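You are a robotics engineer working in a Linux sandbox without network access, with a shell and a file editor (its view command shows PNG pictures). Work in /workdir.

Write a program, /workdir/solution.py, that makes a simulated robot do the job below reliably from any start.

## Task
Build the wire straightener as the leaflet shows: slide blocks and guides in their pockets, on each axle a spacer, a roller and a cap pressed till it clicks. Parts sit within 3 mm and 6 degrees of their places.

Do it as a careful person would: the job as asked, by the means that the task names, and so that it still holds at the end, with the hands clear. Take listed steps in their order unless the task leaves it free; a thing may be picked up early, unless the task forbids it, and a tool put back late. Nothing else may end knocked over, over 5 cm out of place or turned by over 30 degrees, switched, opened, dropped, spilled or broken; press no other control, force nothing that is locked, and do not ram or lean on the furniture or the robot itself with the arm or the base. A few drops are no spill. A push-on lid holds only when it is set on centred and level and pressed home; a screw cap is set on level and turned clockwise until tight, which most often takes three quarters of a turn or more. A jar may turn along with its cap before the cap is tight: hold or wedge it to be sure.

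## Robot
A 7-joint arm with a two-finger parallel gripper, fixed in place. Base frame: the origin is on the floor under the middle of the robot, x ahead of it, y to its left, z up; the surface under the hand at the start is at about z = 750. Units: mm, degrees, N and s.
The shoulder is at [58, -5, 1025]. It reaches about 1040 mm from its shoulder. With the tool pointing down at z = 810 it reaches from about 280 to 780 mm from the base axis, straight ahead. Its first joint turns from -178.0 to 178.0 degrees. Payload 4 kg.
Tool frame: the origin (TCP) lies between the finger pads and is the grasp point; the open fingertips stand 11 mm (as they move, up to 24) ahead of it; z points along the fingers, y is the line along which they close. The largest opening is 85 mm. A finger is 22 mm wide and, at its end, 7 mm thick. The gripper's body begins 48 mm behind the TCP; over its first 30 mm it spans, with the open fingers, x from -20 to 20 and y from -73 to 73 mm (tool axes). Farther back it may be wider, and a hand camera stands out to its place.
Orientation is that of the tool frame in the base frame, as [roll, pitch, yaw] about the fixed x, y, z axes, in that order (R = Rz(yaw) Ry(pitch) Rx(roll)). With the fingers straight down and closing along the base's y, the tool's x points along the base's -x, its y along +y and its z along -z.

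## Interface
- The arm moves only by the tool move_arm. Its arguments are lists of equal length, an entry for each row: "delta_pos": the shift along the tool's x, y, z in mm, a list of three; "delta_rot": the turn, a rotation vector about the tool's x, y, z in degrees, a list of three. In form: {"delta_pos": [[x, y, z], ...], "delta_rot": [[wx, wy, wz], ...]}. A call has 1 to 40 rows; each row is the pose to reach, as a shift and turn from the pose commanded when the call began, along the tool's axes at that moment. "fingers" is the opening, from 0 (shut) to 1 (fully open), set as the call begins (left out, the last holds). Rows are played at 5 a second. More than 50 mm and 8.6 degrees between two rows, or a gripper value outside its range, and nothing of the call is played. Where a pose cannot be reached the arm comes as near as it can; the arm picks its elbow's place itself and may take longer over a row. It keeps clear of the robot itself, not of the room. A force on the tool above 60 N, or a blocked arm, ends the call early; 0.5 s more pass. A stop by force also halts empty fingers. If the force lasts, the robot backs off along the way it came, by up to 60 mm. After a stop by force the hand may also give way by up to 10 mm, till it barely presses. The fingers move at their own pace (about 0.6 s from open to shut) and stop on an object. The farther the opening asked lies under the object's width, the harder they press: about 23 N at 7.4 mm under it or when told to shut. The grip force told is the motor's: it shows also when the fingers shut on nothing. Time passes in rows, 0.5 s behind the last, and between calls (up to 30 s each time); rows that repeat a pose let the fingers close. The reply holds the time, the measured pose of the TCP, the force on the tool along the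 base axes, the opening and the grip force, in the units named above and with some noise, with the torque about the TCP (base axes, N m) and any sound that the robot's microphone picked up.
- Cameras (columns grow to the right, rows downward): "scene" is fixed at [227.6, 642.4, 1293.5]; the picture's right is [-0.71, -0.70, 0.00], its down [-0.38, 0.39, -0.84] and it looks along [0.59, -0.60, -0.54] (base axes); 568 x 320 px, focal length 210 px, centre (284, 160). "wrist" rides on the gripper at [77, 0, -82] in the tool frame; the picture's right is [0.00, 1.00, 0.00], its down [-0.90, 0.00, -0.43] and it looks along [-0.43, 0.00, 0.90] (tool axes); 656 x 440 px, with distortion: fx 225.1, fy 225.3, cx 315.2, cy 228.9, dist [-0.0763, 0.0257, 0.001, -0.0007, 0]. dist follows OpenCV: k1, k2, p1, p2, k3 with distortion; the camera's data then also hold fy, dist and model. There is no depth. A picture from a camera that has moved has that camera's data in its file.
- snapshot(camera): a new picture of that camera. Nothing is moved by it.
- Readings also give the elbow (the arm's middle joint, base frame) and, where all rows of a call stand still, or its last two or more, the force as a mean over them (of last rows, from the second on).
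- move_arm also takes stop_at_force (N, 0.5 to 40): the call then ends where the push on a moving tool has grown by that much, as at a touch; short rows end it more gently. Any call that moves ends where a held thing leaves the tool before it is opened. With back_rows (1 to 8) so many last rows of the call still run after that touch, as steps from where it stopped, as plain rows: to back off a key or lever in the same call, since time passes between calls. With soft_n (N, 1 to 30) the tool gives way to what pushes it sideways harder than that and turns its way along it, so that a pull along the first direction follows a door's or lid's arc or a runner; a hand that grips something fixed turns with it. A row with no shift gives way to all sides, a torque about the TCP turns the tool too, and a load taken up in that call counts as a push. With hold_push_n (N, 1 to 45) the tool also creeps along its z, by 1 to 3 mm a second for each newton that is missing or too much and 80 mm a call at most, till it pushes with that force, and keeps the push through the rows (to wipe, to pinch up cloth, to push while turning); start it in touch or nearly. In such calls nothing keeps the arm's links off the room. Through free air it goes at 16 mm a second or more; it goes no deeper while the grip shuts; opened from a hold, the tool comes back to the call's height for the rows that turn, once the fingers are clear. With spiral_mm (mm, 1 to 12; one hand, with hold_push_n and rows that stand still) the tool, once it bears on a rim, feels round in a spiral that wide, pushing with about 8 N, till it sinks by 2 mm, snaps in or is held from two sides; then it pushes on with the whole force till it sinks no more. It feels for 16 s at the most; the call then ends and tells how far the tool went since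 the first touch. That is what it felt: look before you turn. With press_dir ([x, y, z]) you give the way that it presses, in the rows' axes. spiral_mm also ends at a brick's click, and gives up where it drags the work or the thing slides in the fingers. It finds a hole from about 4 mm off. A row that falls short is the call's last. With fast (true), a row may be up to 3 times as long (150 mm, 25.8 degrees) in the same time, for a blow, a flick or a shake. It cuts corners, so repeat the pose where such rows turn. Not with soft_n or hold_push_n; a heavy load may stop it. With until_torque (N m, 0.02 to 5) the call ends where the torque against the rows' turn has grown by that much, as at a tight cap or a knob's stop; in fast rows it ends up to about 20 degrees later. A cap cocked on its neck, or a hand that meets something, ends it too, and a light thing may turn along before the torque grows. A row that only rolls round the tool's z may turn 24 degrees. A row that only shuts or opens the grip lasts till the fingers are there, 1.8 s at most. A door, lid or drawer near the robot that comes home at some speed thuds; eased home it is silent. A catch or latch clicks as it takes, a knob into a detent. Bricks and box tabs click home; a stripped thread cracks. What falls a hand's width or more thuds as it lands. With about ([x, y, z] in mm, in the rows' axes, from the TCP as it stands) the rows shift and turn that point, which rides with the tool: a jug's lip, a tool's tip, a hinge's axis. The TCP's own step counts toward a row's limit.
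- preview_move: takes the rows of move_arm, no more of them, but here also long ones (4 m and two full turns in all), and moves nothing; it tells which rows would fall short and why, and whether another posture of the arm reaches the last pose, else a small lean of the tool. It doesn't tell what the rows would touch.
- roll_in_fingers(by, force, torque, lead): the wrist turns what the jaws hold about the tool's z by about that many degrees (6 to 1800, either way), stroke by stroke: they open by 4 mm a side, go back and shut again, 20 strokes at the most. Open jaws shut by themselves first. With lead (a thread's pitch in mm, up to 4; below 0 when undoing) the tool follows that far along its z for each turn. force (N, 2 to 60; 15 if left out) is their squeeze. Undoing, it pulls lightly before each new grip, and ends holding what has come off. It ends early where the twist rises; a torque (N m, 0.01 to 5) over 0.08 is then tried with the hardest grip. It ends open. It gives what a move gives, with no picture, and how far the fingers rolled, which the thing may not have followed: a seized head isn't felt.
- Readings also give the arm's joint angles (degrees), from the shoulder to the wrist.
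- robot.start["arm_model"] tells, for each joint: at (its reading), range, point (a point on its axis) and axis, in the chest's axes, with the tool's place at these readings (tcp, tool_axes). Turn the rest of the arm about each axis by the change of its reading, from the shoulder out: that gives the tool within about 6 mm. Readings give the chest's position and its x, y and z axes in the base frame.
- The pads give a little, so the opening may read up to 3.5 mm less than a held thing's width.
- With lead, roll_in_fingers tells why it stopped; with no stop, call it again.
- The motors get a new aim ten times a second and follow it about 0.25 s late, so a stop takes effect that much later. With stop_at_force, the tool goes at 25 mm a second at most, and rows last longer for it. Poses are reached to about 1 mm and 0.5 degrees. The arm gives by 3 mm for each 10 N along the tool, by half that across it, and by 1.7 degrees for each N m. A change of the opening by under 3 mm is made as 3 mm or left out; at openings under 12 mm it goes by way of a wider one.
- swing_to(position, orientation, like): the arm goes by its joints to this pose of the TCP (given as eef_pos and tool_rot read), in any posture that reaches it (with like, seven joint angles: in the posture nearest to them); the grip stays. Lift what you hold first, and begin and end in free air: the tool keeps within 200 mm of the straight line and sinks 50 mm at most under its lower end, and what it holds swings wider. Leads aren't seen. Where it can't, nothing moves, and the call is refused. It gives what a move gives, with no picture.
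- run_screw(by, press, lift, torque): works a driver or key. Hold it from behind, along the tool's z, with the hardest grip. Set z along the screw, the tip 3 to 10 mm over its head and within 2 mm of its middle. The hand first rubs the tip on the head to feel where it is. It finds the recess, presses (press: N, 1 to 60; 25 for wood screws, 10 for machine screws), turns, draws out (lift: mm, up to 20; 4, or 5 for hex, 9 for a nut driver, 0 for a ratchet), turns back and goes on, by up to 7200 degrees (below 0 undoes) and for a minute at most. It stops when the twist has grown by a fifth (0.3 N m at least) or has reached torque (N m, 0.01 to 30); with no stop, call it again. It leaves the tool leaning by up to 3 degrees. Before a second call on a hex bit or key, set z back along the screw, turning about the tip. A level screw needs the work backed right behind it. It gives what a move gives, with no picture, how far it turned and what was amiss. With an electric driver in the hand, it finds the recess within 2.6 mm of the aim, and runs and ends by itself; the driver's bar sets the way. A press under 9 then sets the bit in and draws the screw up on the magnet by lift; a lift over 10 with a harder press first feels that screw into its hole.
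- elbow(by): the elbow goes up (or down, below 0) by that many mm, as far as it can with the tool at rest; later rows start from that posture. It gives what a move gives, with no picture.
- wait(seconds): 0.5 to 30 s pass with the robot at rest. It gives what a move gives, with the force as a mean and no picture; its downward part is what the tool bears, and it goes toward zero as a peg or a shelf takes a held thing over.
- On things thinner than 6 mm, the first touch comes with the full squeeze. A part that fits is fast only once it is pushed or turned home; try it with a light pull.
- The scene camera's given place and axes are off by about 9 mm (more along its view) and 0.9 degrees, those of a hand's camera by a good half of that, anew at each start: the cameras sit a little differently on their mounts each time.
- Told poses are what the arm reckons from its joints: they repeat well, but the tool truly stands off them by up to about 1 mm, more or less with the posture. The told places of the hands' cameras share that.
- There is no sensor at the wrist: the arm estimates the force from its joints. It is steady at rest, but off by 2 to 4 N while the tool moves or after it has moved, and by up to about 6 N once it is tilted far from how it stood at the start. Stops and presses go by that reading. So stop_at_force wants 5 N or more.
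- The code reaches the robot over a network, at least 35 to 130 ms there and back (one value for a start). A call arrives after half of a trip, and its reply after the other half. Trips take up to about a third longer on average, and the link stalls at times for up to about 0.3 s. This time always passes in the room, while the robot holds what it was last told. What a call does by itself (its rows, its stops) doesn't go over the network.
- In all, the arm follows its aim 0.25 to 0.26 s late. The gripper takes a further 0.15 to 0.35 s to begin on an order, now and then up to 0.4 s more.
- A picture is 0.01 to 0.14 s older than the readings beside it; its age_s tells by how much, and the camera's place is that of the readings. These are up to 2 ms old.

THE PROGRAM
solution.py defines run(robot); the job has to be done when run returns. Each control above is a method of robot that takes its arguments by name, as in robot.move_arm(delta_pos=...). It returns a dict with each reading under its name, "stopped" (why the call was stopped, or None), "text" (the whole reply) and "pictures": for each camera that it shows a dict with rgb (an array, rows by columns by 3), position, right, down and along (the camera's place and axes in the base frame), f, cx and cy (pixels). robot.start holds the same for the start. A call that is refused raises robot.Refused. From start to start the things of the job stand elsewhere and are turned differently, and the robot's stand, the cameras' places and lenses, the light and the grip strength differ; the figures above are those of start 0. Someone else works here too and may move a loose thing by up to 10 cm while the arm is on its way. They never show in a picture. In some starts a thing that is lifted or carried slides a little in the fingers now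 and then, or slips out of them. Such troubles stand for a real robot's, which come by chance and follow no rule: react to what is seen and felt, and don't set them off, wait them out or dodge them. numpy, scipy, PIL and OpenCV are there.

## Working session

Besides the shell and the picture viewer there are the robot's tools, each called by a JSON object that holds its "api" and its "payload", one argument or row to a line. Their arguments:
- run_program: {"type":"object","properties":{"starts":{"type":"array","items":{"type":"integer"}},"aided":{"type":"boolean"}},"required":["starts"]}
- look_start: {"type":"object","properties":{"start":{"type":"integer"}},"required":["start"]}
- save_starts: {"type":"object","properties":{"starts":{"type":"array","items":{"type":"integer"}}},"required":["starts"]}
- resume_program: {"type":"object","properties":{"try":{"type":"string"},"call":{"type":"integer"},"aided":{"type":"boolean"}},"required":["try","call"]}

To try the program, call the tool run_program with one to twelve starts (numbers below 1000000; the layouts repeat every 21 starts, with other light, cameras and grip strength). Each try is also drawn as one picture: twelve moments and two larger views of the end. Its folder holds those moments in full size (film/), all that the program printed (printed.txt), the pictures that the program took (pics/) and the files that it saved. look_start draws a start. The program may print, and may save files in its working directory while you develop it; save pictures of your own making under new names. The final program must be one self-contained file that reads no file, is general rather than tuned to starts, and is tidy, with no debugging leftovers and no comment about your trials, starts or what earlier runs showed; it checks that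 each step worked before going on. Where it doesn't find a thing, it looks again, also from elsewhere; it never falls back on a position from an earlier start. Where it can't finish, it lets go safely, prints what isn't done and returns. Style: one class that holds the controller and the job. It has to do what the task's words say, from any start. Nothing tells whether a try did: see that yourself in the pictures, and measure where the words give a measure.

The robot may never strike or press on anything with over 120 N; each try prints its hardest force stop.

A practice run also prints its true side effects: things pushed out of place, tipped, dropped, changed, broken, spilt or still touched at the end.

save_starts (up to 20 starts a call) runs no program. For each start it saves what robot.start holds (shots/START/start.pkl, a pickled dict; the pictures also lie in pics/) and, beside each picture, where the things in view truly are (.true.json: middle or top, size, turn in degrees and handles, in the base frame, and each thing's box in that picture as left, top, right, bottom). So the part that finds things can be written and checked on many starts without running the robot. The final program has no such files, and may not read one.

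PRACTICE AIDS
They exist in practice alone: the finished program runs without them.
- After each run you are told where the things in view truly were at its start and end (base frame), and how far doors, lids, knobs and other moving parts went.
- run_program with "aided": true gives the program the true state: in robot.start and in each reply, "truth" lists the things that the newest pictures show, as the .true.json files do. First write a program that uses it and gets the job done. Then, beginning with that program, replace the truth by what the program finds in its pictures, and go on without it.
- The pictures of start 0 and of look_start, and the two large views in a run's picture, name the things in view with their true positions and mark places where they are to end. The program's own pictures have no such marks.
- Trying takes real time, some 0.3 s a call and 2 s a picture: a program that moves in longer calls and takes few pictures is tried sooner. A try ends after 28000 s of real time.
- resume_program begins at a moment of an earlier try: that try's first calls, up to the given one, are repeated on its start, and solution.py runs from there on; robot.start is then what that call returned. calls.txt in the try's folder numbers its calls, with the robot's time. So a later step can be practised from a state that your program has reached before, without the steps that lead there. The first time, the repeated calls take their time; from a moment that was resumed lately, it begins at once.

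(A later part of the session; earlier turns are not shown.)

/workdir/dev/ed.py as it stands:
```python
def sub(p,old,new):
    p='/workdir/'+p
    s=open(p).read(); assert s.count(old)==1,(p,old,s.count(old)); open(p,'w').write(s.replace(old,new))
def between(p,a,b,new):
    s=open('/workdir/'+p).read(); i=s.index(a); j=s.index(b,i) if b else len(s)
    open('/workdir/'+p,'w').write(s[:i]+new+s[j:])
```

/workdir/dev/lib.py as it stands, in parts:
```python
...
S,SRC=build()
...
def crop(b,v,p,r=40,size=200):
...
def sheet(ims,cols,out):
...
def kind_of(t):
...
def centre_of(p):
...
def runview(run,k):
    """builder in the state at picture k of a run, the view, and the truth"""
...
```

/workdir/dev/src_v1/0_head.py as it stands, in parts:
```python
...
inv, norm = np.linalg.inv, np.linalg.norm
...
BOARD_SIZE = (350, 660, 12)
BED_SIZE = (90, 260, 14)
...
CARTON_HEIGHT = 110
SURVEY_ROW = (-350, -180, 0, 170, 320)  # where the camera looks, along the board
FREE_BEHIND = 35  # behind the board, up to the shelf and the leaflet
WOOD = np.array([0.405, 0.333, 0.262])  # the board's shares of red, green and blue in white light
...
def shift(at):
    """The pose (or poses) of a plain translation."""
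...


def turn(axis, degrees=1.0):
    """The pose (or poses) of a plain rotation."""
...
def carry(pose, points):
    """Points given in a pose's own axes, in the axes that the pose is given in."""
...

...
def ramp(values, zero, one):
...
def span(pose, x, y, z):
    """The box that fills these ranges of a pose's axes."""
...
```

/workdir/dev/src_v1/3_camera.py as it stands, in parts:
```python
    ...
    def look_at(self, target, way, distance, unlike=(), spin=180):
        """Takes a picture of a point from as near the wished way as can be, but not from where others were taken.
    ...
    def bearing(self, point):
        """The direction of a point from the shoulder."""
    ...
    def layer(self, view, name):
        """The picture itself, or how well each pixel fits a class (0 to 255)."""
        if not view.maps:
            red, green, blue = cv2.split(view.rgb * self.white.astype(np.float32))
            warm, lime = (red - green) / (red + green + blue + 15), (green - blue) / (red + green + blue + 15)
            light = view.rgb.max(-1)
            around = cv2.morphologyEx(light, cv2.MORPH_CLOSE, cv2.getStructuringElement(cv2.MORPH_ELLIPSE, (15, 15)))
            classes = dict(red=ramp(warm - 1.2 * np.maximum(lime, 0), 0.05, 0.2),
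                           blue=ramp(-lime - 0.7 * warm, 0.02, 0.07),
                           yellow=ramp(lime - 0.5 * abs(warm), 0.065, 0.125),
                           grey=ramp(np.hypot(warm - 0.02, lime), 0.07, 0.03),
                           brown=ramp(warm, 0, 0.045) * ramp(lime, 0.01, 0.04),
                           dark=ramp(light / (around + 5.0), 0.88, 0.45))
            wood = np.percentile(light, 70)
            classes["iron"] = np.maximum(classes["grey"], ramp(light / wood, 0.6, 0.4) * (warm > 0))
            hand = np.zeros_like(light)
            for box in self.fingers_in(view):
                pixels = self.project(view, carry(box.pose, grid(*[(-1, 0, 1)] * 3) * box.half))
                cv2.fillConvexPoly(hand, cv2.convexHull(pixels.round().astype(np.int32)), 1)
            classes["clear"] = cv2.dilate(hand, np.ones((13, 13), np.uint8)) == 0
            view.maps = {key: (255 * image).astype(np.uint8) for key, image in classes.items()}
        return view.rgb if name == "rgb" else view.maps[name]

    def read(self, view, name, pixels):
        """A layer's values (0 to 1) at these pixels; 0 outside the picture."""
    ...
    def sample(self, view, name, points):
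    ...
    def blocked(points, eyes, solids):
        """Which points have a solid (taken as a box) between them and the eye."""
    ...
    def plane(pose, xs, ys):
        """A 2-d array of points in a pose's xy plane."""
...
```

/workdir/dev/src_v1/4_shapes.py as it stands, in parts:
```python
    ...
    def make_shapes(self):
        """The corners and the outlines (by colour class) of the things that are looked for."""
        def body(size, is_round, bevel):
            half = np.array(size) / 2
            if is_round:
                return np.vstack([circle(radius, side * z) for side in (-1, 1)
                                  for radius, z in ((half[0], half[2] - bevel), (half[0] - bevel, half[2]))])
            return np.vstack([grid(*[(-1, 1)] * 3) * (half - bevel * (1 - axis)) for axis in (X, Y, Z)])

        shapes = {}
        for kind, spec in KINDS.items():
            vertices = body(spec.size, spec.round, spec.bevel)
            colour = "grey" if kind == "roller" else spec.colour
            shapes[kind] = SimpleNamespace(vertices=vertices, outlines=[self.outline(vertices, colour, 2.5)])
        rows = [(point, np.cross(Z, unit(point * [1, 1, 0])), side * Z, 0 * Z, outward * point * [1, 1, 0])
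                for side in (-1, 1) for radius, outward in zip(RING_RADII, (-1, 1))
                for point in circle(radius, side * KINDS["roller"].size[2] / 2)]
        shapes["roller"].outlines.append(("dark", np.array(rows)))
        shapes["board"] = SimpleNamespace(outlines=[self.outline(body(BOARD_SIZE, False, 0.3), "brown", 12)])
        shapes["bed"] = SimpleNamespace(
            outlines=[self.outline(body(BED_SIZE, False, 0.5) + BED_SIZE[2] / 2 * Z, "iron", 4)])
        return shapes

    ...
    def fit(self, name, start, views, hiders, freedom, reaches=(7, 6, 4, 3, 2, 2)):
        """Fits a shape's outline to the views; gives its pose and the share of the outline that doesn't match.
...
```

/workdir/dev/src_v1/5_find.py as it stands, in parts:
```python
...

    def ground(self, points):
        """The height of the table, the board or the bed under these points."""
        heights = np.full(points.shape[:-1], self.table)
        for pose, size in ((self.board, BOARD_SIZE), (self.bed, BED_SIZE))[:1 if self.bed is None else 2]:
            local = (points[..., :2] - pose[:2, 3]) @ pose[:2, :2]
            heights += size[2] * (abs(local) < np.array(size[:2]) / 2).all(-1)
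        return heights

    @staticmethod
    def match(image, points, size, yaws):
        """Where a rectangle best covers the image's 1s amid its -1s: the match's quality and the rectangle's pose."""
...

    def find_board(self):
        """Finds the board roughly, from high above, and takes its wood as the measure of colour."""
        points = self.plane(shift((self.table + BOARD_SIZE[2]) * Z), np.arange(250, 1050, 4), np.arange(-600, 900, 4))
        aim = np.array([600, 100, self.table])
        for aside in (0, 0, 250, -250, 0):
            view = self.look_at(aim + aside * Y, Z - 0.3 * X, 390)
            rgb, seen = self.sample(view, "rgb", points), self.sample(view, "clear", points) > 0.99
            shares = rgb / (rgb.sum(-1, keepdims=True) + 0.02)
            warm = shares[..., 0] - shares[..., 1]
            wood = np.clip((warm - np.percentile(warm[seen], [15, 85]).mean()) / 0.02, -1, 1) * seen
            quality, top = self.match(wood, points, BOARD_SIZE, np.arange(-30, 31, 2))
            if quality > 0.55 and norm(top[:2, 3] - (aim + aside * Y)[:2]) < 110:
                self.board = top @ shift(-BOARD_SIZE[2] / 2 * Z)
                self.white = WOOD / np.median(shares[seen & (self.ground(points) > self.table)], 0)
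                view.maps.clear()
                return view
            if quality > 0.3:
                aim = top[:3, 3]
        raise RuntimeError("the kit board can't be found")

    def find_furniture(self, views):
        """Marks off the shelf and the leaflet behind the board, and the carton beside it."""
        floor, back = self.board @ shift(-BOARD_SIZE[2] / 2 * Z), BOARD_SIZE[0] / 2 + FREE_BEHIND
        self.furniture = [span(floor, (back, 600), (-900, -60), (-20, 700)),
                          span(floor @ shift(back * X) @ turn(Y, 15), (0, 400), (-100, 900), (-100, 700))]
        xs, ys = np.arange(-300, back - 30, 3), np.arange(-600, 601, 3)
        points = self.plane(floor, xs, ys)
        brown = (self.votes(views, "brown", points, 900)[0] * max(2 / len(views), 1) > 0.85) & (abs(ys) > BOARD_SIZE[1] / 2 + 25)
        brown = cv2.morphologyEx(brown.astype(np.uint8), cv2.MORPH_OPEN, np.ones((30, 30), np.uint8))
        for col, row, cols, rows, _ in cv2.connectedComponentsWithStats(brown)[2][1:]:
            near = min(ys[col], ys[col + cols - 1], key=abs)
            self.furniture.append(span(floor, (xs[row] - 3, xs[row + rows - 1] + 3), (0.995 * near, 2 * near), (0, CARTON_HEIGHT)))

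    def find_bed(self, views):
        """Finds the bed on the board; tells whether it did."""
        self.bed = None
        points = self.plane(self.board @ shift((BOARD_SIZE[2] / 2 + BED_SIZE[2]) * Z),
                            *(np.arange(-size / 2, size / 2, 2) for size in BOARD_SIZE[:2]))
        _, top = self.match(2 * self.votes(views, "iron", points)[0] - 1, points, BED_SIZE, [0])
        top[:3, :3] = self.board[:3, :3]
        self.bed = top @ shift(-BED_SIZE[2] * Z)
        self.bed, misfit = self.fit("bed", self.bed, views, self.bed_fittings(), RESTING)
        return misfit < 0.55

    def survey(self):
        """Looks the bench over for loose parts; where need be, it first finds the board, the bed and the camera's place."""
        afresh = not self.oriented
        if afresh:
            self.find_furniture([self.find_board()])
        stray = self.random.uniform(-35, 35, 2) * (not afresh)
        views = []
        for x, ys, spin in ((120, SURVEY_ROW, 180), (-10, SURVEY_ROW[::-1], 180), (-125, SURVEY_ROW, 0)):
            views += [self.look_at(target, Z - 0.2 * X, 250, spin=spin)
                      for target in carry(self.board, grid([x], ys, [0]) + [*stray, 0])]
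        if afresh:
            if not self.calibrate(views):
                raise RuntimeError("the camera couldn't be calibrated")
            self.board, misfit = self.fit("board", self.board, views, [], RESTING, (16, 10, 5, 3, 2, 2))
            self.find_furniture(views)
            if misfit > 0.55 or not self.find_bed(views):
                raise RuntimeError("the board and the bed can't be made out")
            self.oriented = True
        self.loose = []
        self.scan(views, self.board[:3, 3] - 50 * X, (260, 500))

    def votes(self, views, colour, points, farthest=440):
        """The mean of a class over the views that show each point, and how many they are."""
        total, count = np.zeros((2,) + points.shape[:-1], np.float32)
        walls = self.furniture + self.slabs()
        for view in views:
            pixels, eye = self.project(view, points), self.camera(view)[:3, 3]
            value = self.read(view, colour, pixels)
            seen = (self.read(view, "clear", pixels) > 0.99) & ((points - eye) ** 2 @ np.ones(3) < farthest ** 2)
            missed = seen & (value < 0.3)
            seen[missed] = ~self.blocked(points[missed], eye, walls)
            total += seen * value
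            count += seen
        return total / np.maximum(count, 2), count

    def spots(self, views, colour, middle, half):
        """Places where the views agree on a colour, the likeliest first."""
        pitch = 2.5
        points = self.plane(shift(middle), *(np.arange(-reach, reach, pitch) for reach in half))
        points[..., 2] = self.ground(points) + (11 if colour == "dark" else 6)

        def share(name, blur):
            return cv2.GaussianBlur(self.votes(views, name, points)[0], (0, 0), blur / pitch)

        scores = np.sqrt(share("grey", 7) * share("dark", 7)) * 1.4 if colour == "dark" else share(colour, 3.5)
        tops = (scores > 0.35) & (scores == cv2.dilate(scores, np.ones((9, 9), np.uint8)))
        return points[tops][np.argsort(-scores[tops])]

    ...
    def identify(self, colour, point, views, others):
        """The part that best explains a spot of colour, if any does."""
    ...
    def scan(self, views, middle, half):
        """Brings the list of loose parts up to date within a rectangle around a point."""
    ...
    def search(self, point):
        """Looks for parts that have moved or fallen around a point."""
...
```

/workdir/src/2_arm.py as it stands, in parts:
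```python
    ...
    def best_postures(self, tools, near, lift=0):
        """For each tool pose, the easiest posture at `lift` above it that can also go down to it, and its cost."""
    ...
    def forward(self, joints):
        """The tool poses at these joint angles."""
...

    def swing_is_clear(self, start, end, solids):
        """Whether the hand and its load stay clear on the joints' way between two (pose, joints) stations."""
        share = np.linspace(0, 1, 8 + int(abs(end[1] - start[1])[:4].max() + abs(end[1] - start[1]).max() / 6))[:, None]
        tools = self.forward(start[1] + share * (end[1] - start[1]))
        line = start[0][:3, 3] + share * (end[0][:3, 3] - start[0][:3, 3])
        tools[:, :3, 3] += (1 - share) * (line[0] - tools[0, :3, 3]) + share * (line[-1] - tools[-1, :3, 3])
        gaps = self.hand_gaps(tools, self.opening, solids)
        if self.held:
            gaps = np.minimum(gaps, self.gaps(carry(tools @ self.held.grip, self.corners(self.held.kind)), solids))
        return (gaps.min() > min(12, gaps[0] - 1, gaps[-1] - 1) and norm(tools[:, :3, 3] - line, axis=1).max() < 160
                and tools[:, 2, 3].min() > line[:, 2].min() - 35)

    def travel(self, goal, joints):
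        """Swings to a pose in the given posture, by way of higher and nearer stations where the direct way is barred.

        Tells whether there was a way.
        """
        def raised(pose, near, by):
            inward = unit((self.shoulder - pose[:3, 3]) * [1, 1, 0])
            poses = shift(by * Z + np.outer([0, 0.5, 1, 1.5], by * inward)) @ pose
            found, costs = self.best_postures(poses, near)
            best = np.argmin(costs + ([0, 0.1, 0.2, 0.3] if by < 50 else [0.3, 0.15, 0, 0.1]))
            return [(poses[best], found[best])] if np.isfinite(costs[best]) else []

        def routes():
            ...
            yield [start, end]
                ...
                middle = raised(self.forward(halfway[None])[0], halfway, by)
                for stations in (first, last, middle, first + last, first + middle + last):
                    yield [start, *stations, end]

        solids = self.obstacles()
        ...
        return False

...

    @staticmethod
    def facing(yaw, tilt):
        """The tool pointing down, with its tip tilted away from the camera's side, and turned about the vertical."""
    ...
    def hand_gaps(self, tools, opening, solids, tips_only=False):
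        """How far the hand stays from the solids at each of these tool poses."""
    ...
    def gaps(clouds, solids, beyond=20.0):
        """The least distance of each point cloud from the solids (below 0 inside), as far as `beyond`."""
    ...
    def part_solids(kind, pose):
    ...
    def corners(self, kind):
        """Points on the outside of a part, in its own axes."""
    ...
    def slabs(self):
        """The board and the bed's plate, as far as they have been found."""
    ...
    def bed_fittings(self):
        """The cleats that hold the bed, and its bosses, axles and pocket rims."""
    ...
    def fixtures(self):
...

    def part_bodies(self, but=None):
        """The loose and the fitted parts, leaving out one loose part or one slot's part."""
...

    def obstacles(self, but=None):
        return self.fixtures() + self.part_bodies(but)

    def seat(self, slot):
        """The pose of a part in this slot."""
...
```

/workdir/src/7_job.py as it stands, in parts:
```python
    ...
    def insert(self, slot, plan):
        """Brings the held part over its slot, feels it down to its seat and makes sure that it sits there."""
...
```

```bash
cd /workdir && export OMP_NUM_THREADS=1; cat > dev/t_slides.py <<'E'
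import sys; sys.path.insert(0,'/workdir/dev')
from lib import *
import re
for run in sys.argv[1:]:
    d=glob.glob(f'/workdir/runs/{run}*')[0]; L=open(d+'/log.txt').read().split('\n'); fresh=False; out=[]
    for l in L:
        if '> pick' in l: fresh=True
        if '< aim' in l and fresh:
            fresh=False; k=int(re.search(r' p(\d+) ',l)[1]); b,v,T=runview(run,k)
            p=SimpleNamespace(pose=v.tool@b.held.grip,kind=b.held.kind); c=centre_of(p)
            t=min((t for t in T if kind_of(t)==p.kind),key=lambda t:np.linalg.norm(t['centre']-c),default=None)
            if t is None: continue
            B=[t['centre'] for t in T if 'bed' in t['name']]
            e=v.tool[:3,:3].T@(t['centre']-c)
            out.append((k,p.kind,e,min(t['tilt'],180-t['tilt'])))
    E=np.array([o[2] for o in out]); m=np.median(E,0); print(run,len(out),'median',m.round(1))
    for o in out:
        if np.abs(o[2]-m).max()>1.4 or o[3]>2: print('   ',o[0],o[1],(o[2]-m).round(1),o[3])
E
python dev/t_slides.py 010 011_start15 011_start2; grep -h "" runs/011_start15/pics/*.true.json | head -0; python - <<'E'
import pickle,sys
sys.path.insert(0,'/workdir/dev')
from lib import *
b,v,T=runview('010',21); print(T[0])
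E
```

```text
010 19 median [ 0.1  0.4 -0.7]
    21 block [2.5 0.4 0.6] 1
    27 spacer [0.  0.3 0.2] 3
    30 spacer [ 0.5 -0.1 -0.4] 3
    33 spacer [-1.6  0.1  0.8] 1
    39 spacer [-1.4  0.5 -0.1] 1
    45 roller [ 2.1 -0.2  0.7] 1
    60 cap [-1.4 -0.3 -1. ] 1
    69 cap [-1.9  0.7 -0.4] 2
    72 cap [-1.6 -0.2  0.1] 0
011_start15 20 median [ 1.9  0.9 -0.3]
    52 roller [-1.6  0.3 -0.4] 1
    84 cap [ 2.2 -0.6 -0.5] 89
    113 cap [-0.2 -0.2 -1.5] 1
    116 guide [-0.2 -0.4  2. ] 2
011_start2 25 median [0.5 1.2 0.6]
    36 spacer [ 0.   0.4 -0.2] 3
    207 cap [ 11.2 -66.2  14.8] 0
{'name': 'blue slide block', 'centre': [724.0, 95.0, 815.0], 'size': [26.0, 32.0, 49.0], 'yaw': -90.0, 'tilt': 1, 'foot_top_z': [790.0, 840.0]}grep: runs/011_start15/pics/*.true.json: No such file or directory
```

```bash
cd /workdir && export OMP_NUM_THREADS=1; cat > /tmp/dbg.py <<'E'
import sys; sys.path.insert(0,'/workdir/dev')
from lib import *
ims=[]
for run,k in (('011_start7',1),('011_start7',2),('011_start2',1)):
    b,v,T=runview(run,k)
    points = b.plane(S.shift((b.table + 12) * S.Z), np.arange(250, 1050, 4), np.arange(-600, 900, 4))
    rgb, seen = b.sample(v, "rgb", points), b.sample(v, "clear", points) > 0.99
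    shares = rgb / (rgb.sum(-1, keepdims=True) + 0.02)
    warm = shares[..., 0] - shares[..., 1]
    wood = np.clip((warm - np.percentile(warm[seen], [15, 85]).mean()) / 0.02, -1, 1) * seen
    q,top=b.match(wood, points, S.BOARD_SIZE, np.arange(-30, 31, 2)); print(q,top[:3,3],top[:2,0],np.percentile(warm[seen], [15, 85]))
    ims+= [cv2.resize(v.rgb,(562,300)),cv2.resize(np.dstack([(wood*127+128).astype(np.uint8)]*3)[::-1,::-1],(562,300))]
sheet(ims,2,'/tmp/a.png')
E
python /tmp/dbg.py
```

```text
0.34122965809441974 [622.  92. 762.] [1.   0.03] [-0.05  0.07]
0.35792660386215946 [622.  64. 762.] [1.   0.03] [-0.05  0.07]
0.5962789649143789 [622. 176. 762.] [1. 0.] [-0.03  0.09]
```

View /tmp/a.png

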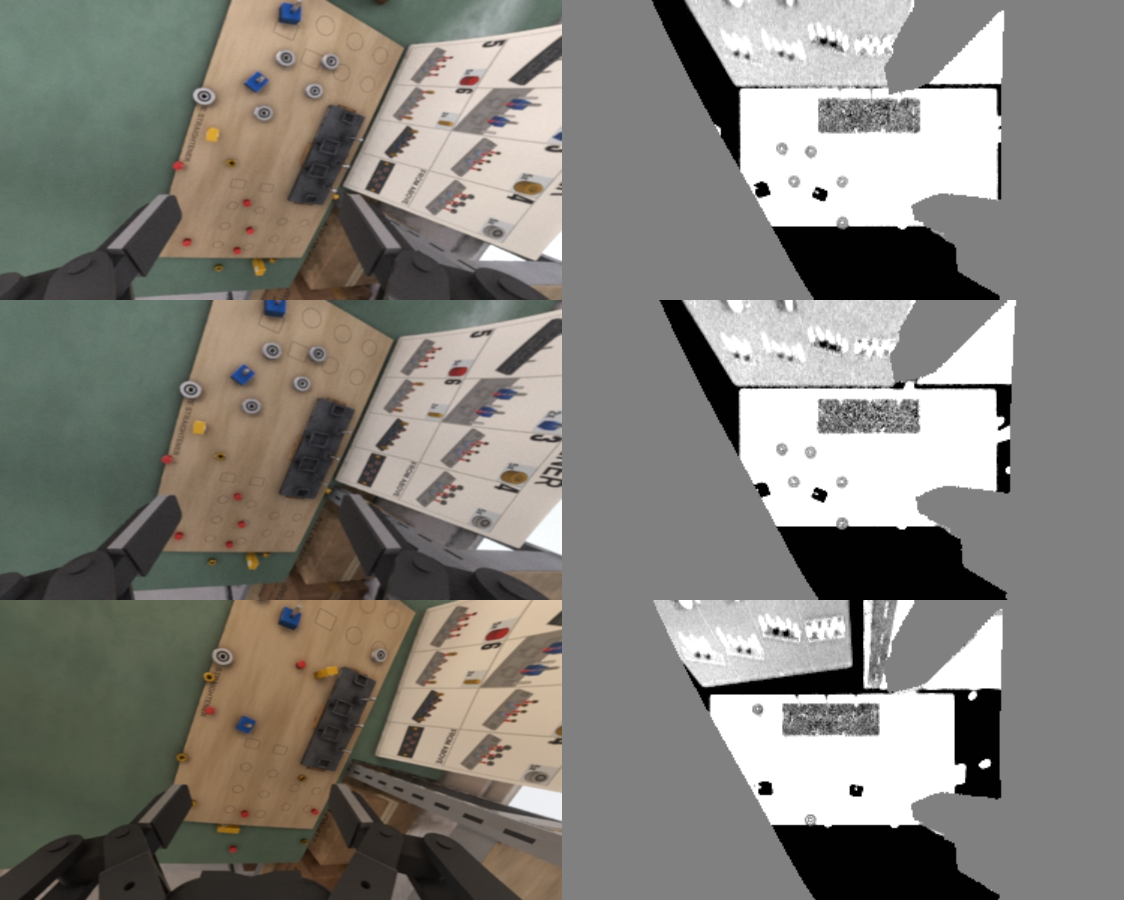

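```bash
cd /workdir && export OMP_NUM_THREADS=1; cat > dev/t_bed.py <<'E'
import sys; sys.path.insert(0,'/workdir/dev')
from lib import *
import re
for run in sys.argv[1:]:
    d=glob.glob(f'/workdir/runs/{run}*')[0]; L=open(d+'/log.txt').read().split('\n')
    k0=int(re.search(r' p(\d+) ',[l for l in L if 'fit bed n1' in l][0])[1]); ks=int(re.search(r' p(\d+) ',[l for l in L if 'fit board' in l][0])[1])
    b,_,T=runview(run,ks+1); V=[runview(run,k)[1] for k in range(ks-14,ks+1)]
    old=b.bed.copy(); ok=b.find_bed(V); bed=b.bed; print(run,'multi',ok,old[:3,3],bed[:3,3],bed[:3,2]*57.3,'board',b.board[:3,3])
    R=[]
    for l in L:
        if '< aim' in l or '> note_seated' in l:
            k=int(re.search(r' p(\d+) ',l)[1]); b,v,T=runview(run,k); b.bed=bed
            hid=b.bed_fittings()+b.part_bodies()
            if b.held: hid+=b.part_solids(b.held.kind,v.tool@b.held.grip)
            p,m=b.fit('bed',bed,[v],hid,S.NEARBY)
            tgt=b.seat(b.target)[:3,3] if b.target else bed[:3,3]
            R.append([*(S.carry(p@np.linalg.inv(bed),tgt[None])[0]-tgt),m])
            if len(R)>45: break
    R=np.array(R); print('  single: pct0,10,50,90,100\n',np.percentile(R,[0,10,50,90,100],axis=0).T.round(2))
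E
python dev/t_bed.py 010 011_start15 011_start2
python - <<'E'
import sys; sys.path.insert(0,'/workdir/dev')
from ed import *
between('src/4_shapes.py','''        shapes["bed"] = ''','''        return shapes''','''        # The bed's rim counts only where it is seen from inside, as elsewhere its shadow shows beside it.
        half, rows = np.array(BED_SIZE) / 2 - 0.25, []
        for (out, along), side in product(((X, Y), (Y, X)), (-1, 1)):
            rows += [(side * out * half + place * along + (BED_SIZE[2] - 0.25) * Z, along, -side * out, 0 * Z, side * out)
                     for place in np.arange(3 - half @ along, half @ along - 2, 3)]
        shapes["bed"] = SimpleNamespace(outlines=[("iron", np.array(rows))])
''')
E
python dev/t_bed.py 010 011_start15 011_start2
```

```text
010 multi True [735.54 129.27 761.01] [735.54 129.27 761.01] [ 0.59  0.04 57.3 ] board [635.62 129.32 755.11]
  single: pct0,10,50,90,100
 [[-0.98 -0.61 -0.13  0.55  1.07]
 [-0.87 -0.3   0.1   0.28  0.73]
 [-0.56 -0.34 -0.19  0.03  0.14]
 [ 0.09  0.1   0.15  0.2   0.23]]
011_start15 multi True [733.36 130.65 760.7 ] [733.36 130.65 760.7 ] [ 0.77 -0.01 57.29] board [633.07 130.83 755.16]
  single: pct0,10,50,90,100
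 [[-0.36 -0.2   0.56  1.85  4.16]
 [-0.86 -0.53  0.02  0.25  0.51]
 [-0.35 -0.11  0.11  0.38  0.59]
 [ 0.16  0.18  0.3   0.37  0.43]]
011_start2 multi True [734.39 180.65 762.15] [734.39 180.65 762.15] [ 0.67  0.08 57.3 ] board [633.57 180.94 756.58]
  single: pct0,10,50,90,100
 [[-0.84 -0.06  2.03  3.43  4.21]
 [-0.44 -0.21  0.42  0.9   1.22]
 [-0.1   0.02  0.14  0.38  0.71]
 [ 0.2   0.24  0.39  0.46  0.52]]
010 multi True [735.54 129.27 761.01] [735.15 129.22 760.94] [ 0.    0.02 57.3 ] board [635.62 129.32 755.11]
  single: pct0,10,50,90,100
 [[-0.16 -0.01  0.37  0.81  1.17]
 [-0.46 -0.13  0.08  0.29  0.45]
 [-0.11 -0.06 -0.01  0.08  0.16]
 [ 0.02  0.03  0.07  0.18  0.27]]
011_start15 multi True [733.36 130.65 760.7 ] [732.89 130.66 760.72] [ 0.03 -0.08 57.3 ] board [633.07 130.83 755.16]
  single: pct0,10,50,90,100
 [[-0.39 -0.09  0.29  0.96  1.78]
 [-0.55 -0.24 -0.04  0.27  0.71]
 [-0.06 -0.03  0.02  0.23  0.39]
 [ 0.01  0.03  0.08  0.13  0.36]]
011_start2 multi True [734.39 180.65 762.15] [733.78 180.72 762.31] [-0.01  0.08 57.3 ] board [633.57 180.94 756.58]
  single: pct0,10,50,90,100
 [[-0.55 -0.28  0.33  0.67  0.81]
 [-0.31 -0.2   0.09  0.83  1.33]
 [-0.38 -0.19 -0.04  0.02  0.15]
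 [ 0.01  0.04  0.11  0.3   1.  ]]
```

```bash
cd /workdir && export OMP_NUM_THREADS=1; grep -n "> survey\|> search\|> inspect" runs/011_start2/log.txt | head -16 | cut -c1-80;  cat > /tmp/dbg.py <<'E'
import sys; sys.path.insert(0,'/workdir/dev')
from lib import *
run='011_start2'
V=[runview(run,k)[1] for k in range(79,94)]; b,_,T=runview(run,93)
P={}
for k in range(79,94):
    for t in runview(run,k)[2]:
        if 'spacer' in t['name']: P[tuple(t['centre'])]=t['tilt']
print(P)
ims=[crop(b,v,b.bed[:3,3]+[0,0,20],130,400)[0] for v in V if b.sample(v,'clear',b.bed[None,:3,3])[0]>.5]
sheet(ims[:8],4,'/tmp/a.png')
bodies=b.part_bodies()
for q in b.spots(V,'yellow',b.bed[:3,3],(80,150)):
    b.identify('yellow',q,V,bodies); print(q,b.gaps(q[None,None],bodies),[(g.kind,g.tilt,round(float(g.score),2),round(float(g.misfit),2),g.pose[:3,3].round()) for g in b.last])
E
python /tmp/dbg.py
```

```text
1:   0.0 r0 #0 p0 > survey 
107: 139.8 r155 #97 p22  > search [[551.8 351.7 771.6]]
273: 316.8 r361 #210 p37  > inspect 
280: 335.9 r370 #217 p40  > search [[748.8 180.7 799. ]]
457: 560.2 r588 #343 p60  > inspect 
461: 578.0 r598 #350 p63  > search [[720.8 147.7 799.4]]
524: 676.8 r687 #400 p72  > inspect 
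528: 695.7 r697 #407 p75  > search [[720.8 147.7 799.4]]
542: 703.7 r703 #413 p78  > survey 
564: 781.7 r763 #458 p97  > survey 
583: 844.3 r809 #498 p116  > survey 
599: 882.0 r841 #528 p131  > survey 
616: 935.7 r874 #559 p146  > survey 
632: 973.5 r903 #589 p161  > survey 
714:1106.5 r1024 #670 p181  > search [[490.4 376.8 833.3]]
998:1402.9 r1389 #864 p202  > search [[644.6 -75.5 848.8]]
{(759.0, 113.0, 803.0): 94, (759.0, 246.0, 803.0): 90, (750.0, 180.0, 799.0): 0, (730.0, 215.0, 803.0): 90, (734.0, 148.0, 803.0): 93}
[654.39 275.65 769.07] [-5.67] [('spacer', 0, 0.27, 0.42, array([647., 272., 768.])), ('guide', 0, 0.44, 0.18, array([650., 273., 785.]))]
[781.89 208.15 769.07] [20.] []
[761.89 173.15 783.07] [12.44] [('spacer', 0, 0.11, 1.0, array([753., 182., 782.])), ('spacer', 90, 0.23, 1.0, array([754., 181., 786.])), ('spacer', 28, 0.22, 1.08, array([753., 182., 786.])), ('spacer', 48, 0.25, 1.08, array([754., 181., 787.])), ('spacer', 70, 0.25, 1.08, array([753., 182., 787.])), ('guide', 0, 0.16, 0.9, array([744., 176., 800.]))]
[781.89 165.65 769.07] [20.] []
[779.39 265.65 769.07] [20.] []
```

View /tmp/a.png

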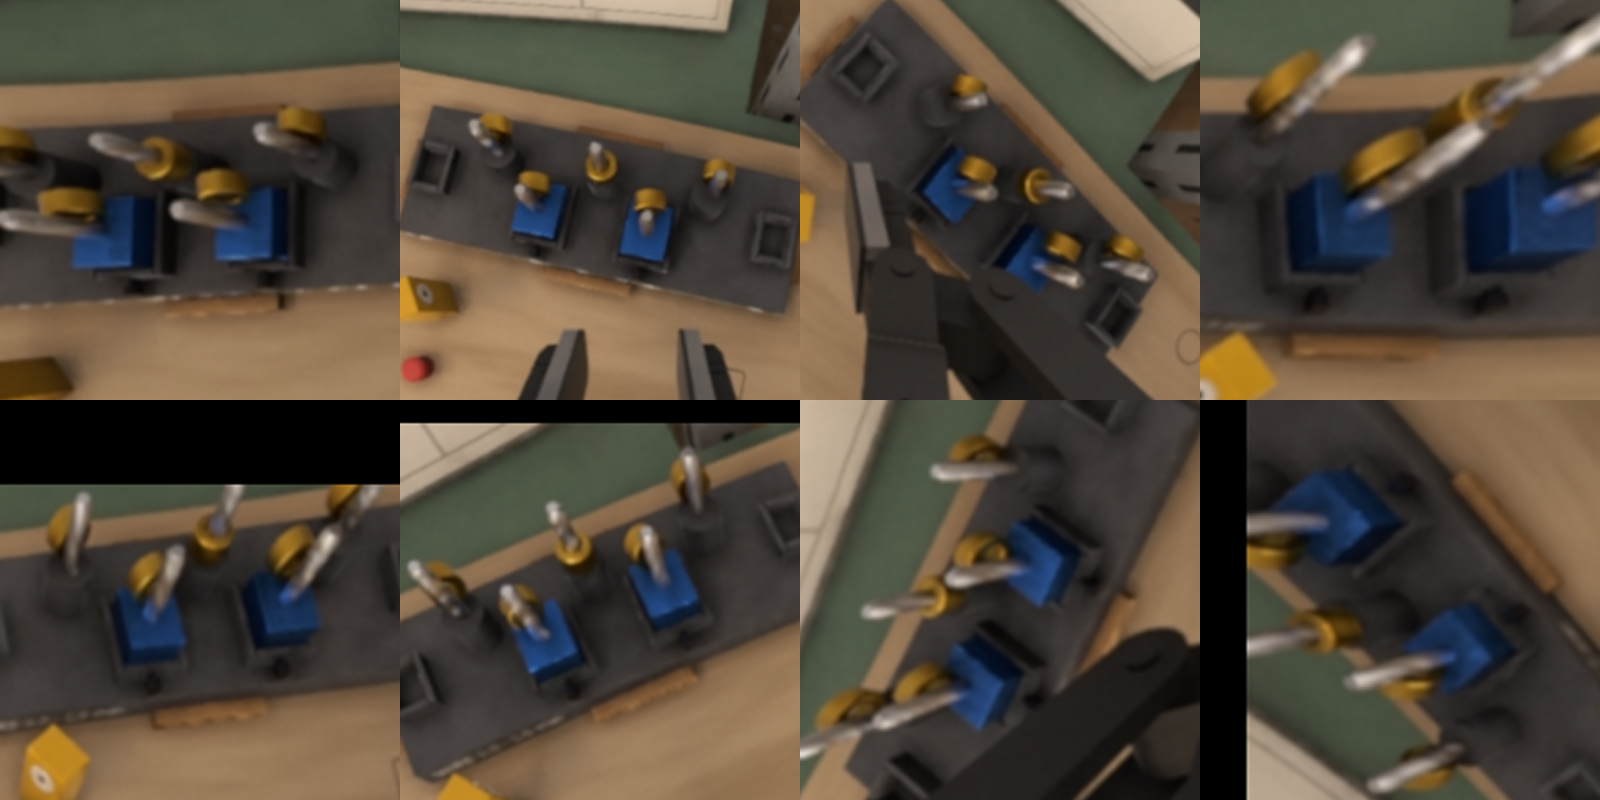

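```bash
cd /workdir && export OMP_NUM_THREADS=1; python - <<'E'
import sys; sys.path.insert(0,'/workdir/dev')
from ed import *
# ground as a height map
between('src/5_find.py','''    def ground(self''','''    @staticmethod
    def match''','''    def ground(self, points):
        """The height of what is fixed or fitted under these points."""
        heights = np.full(points.shape[:-1], self.table)
        for body in self.slabs() + self.bed_fittings() + self.fitted_bodies():
            local = abs((points[..., :2] - body.pose[:2, 3]) @ body.pose[:2, :2])
            over = norm(local, axis=-1) < body.half[0] if body.cylinder else (local < body.half[:2]).all(-1)
            heights[over] = np.maximum(heights[over], body.pose[2, 3] + body.half[2])
        return heights

''')
between('src/2_arm.py','''    def part_bodies(''','''    def obstacles''','''    def fitted_bodies(self, but=None):
        return [body for slot in self.slots if slot.filled and slot is not but
                for body in self.part_solids(slot.kind, self.seat(slot))]

    def part_bodies(self, but=None):
        """The loose and the fitted parts, leaving out one loose part or one slot's part."""
        return self.fitted_bodies(but) + [body for part in self.loose if part is not but
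                                          for body in self.part_solids(part.kind, part.pose)]

''')
between('src/5_find.py','''    def find_board(''','''    def find_bed(''','''    def find_board(self):
        """Finds the board roughly, from high above, and takes its wood as the measure of colour."""
        points = self.plane(shift((self.table + BOARD_SIZE[2]) * Z), np.arange(250, 1050, 4), np.arange(-600, 900, 4))
        rgb, self.board, self.bed = np.zeros(points.shape), None, None
        for count, aside in enumerate(self.random.uniform(-30, 30) + np.array([220, 30, -200, 400])):
            view = self.look_at(np.array([580, aside, self.table]), Z - 0.3 * X, 390, spin=0)
            rgb += self.sample(view, "rgb", points) * (self.sample(view, "clear", points) > 0.99)[..., None]
            seen, shares = rgb.any(-1), rgb / (rgb.sum(-1, keepdims=True) + 0.02)
            warm = shares[..., 0] - shares[..., 1]
            wood = np.clip((warm - np.percentile(warm[seen], [15, 85]) @ [0.25, 0.75]) / 0.012, -1, 1) * seen
            quality, top = self.match(wood, points, BOARD_SIZE, np.arange(-30, 31, 2))
            if count and quality > 0.65 - 0.1 * count:
                self.board = top @ shift(-BOARD_SIZE[2] / 2 * Z)
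                self.white = WOOD / np.median(shares[seen & (self.ground(points) > self.table)], 0)
                return
        raise RuntimeError("the kit board can't be found")

    def find_furniture(self, views):
        """Marks off the shelf and the leaflet behind the board, and the carton beside it (without views: on both sides)."""
        floor, back = self.board @ shift(-BOARD_SIZE[2] / 2 * Z), BOARD_SIZE[0] / 2 + FREE_BEHIND
        self.furniture = [span(floor, (back, 600), (-900, -60), (-20, 700)),
                          span(floor @ shift(back * X) @ turn(Y, 15), (0, 400), (-100, 900), (-100, 700))]
        xs, ys = np.arange(-300, back - 30, 3), np.arange(-600, 601, 3)
        brown = np.ones((len(xs), len(ys)), bool)
        if views:
            brown = self.votes(views, "brown", self.plane(floor, xs, ys), 900)[0] > 0.85
        brown &= abs(ys) > BOARD_SIZE[1] / 2 + 25
        brown = cv2.morphologyEx(brown.astype(np.uint8), cv2.MORPH_OPEN, np.ones((30, 30), np.uint8))
        for col, row, cols, rows, _ in cv2.connectedComponentsWithStats(brown)[2][1:]:
            near = min(ys[col], ys[col + cols - 1], key=abs)
            self.furniture.append(span(floor, (xs[row] - 3, xs[row + rows - 1] + 3), (0.995 * near, 2 * near),
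                                       (0, CARTON_HEIGHT)))

''')
sub('src/5_find.py','''            self.find_furniture([self.find_board()])
''','''            self.find_board()
            self.find_furniture([])
''')
sub('src/5_find.py','((120, SURVEY_ROW, 180), (-10, SURVEY_ROW[::-1], 180), (-125, SURVEY_ROW, 0))','((-125, SURVEY_ROW, 0), (-10, SURVEY_ROW[::-1], 180), (120, SURVEY_ROW, 180))')
# occlusion by what stands on the bed
sub('src/5_find.py','''        walls = self.furniture + self.slabs()
''','''        walls, fittings = self.furniture + self.slabs(), self.bed_fittings() + self.fitted_bodies()
        by_bed = self.gaps(points[..., None, :], self.slabs()[1:], 60) < 60
''')
sub('src/5_find.py','''            seen[missed] = ~self.blocked(points[missed], eye, walls)
''','''            seen[missed] = ~self.blocked(points[missed], eye, walls)
            missed &= seen & by_bed
            seen[missed] = ~self.blocked(points[missed], eye, fittings)
''')
sub('src/3_camera.py','''            wood = np.percentile(light, 70)
''','''            wood = np.percentile(light, 70)
            classes["steel"] = classes["grey"] * ramp(around / wood, 0.45, 0.6)
''')
sub('src/4_shapes.py','"grey" if kind == "roller"','"steel" if kind == "roller"')
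sub('src/5_find.py','share("grey", 7)','share("steel", 7)')
# routes
between('src/2_arm.py','''    def swing_is_clear(''','''    def travel(''','''    def clearance(self, tools, solids):
        """How far the hand and its load stay from the solids at each of these tool poses."""
        gaps = self.hand_gaps(tools, self.opening, solids)
        if self.held:
            gaps = np.minimum(gaps, self.gaps(carry(tools @ self.held.grip, self.corners(self.held.kind)), solids))
        return gaps

    def swing_is_clear(self, start, end, solids):
        """Whether the joints' way between two (pose, joints) stations is clear, and no tighter than at its ends."""
        turns = abs(end[1] - start[1])
        share = np.linspace(0, 1, 8 + int(turns[:4].max() + turns.max() / 6))[:, None]
        tools = self.forward(start[1] + share * (end[1] - start[1]))
        line = start[0][:3, 3] + share * (end[0][:3, 3] - start[0][:3, 3])
        tools[:, :3, 3] += (1 - share) * (line[0] - tools[0, :3, 3]) + share * (line[-1] - tools[-1, :3, 3])
        gaps = self.clearance(tools, solids)
        wanted = np.min([gaps[k] - 1 + 0.1 * norm(tools[:, :3, 3] - line[k], axis=1) for k in (0, -1)], 0)
        return ((gaps > np.minimum(wanted, 12)).all() and norm(tools[:, :3, 3] - line, axis=1).max() < 160
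                and tools[:, 2, 3].min() > line[:, 2].min() - 35)

''')
sub('src/2_arm.py','''            found, costs = self.best_postures(poses, near)
''','''            found, costs = self.best_postures(poses, near)
            costs[self.clearance(poses, solids) < 15] = np.inf
''')
sub('src/2_arm.py','''                for stations in (first, last, middle, first + last, first + middle + last):
                    yield [start, *stations, end]''','''                for stations in (first, last, middle, first + last, first + middle + last):
                    if stations:
                        yield [start, *stations, end]''')
E
cat > /tmp/dbg.py <<'E'
import sys; sys.path.insert(0,'/workdir/dev')
from lib import *
import time
run='011_start2'
V=[runview(run,k)[1] for k in range(79,94)]; b,_,T=runview(run,93)
for v in V: v.maps={}
for s in b.slots[2:7]:
    for ks in ((61,62,63),(73,74,75)):
        W=[runview(run,k)[1] for k in ks]
        for v in W: v.maps={}
        p,m=b.fit('spacer',b.seat(s),W,b.obstacles(s),S.NEARBY); print(s.at,(p-b.seat(s))[:3,3],round(m,2))
for i in (2,4,5,6): b.slots[i].filled=False
t=time.time(); b.loose=[]; b.scan(V,b.bed[:3,3],(80,150)); print(time.time()-t)
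for p in b.loose: print(p.kind,p.pose[:3,3],p.pose[:3,2],round(p.misfit,2),p.tilt)
W=[runview(run,k)[1] for k in range(73,79)]
for v in W: v.maps={}
t=time.time(); b.loose=[]; b.scan(W,b.bed[:3,3],(80,150)); print(time.time()-t)
for p in b.loose: print(p.kind,p.pose[:3,3],p.pose[:3,2],round(p.misfit,2),p.tilt)
print('truth (759,113,803) (759,246,803) (730,215,803) (734,148,803)')
b,v,T=runview(run,201); b.opening=0; top=b.seat(b.slots[12])[:3,3]+6.5*S.Z
tools = S.shift(top) @ b.facing(b.bearing(top) + np.arange(0, 360, 20), -3) @ S.shift([9,0,-24])
print(b.best_postures(tools,b.joints,45)[1],b.hand_gaps(tools,0,b.fixtures()),b.joints)
E
python /tmp/dbg.py
```

```text
[14. 66.] [8.54 0.86 0.48] 0.61
[14. 66.] [8.38 1.08 0.6 ] 0.56
[14.  0.] [ 0.13 -0.06  0.29] 0.33
[14.  0.] [0.1  0.18 0.12] 0.32
[ 14. -66.] [ 6.88 -2.65  0.32] 0.68
[ 14. -66.] [ 7.   -2.16  0.37] 0.67
[-14.  33.] [5.   1.48 0.23] 0.74
[-14.  33.] [5.19 1.6  0.24] 0.74
[-14. -33.] [0. 0. 0.] 1.0
[-14. -33.] [ 9.24 -1.24  0.38] 0.67
8.55758810043335
guide [649.83 272.76 785.03] [-0. -0.  1.] 0.18 0
spacer [728.88 215.26 803.63] [-0.98 -0.21  0.  ] 0.29 90
spacer [733.4  148.59 803.66] [0.96 0.28 0.  ] 0.33 90
spacer [757.94 246.83 803.16] [0.94 0.34 0.  ] 0.24 90
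spacer [758.28 113.55 803.39] [1.   0.08 0.  ] 0.22 90
9.579823732376099
guide [649.71 272.94 784.85] [ 0. -0.  1.] 0.17 0
spacer [728.85 215.71 803.29] [-0.97 -0.24  0.  ] 0.28 90
spacer [733.35 148.42 803.32] [0.99 0.17 0.  ] 0.26 90
spacer [758.41 113.48 803.08] [1.   0.02 0.  ] 0.26 90
spacer [757.94 246.89 803.04] [-0.94 -0.33  0.  ] 0.26 90
truth (759,113,803) (759,246,803) (730,215,803) (734,148,803)
[inf inf inf inf inf inf inf inf inf inf inf inf inf inf inf inf inf inf] [4.01 3.99 3.98 3.96 3.95 3.95 3.95 3.96 3.97 3.96 3.95 3.95 3.95 3.96 3.97 3.98 4.   4.01] [19.8 56.1  0.9 46.1 -1.  63.4  0.7]
```

```bash
cd /workdir; ls; wc -l src/*.py; cat dev/mk.sh
```

```text
__pycache__
dev
pics
runs
shots
solution.py
src
start0
  121 src/0_head.py
   27 src/1_init.py
  250 src/2_arm.py
  174 src/3_camera.py
  126 src/4_shapes.py
  233 src/5_find.py
  135 src/6_plan.py
  315 src/7_job.py
 1381 total
#!/bin/bash
cd /workdir
if [ "$1" = final ]; then cat src/[0-9]_*.py > solution.py; else cat src/[0-9]_*.py dev/tail.py > solution.py; fi
python -m py_compile solution.py && wc -l solution.py
```

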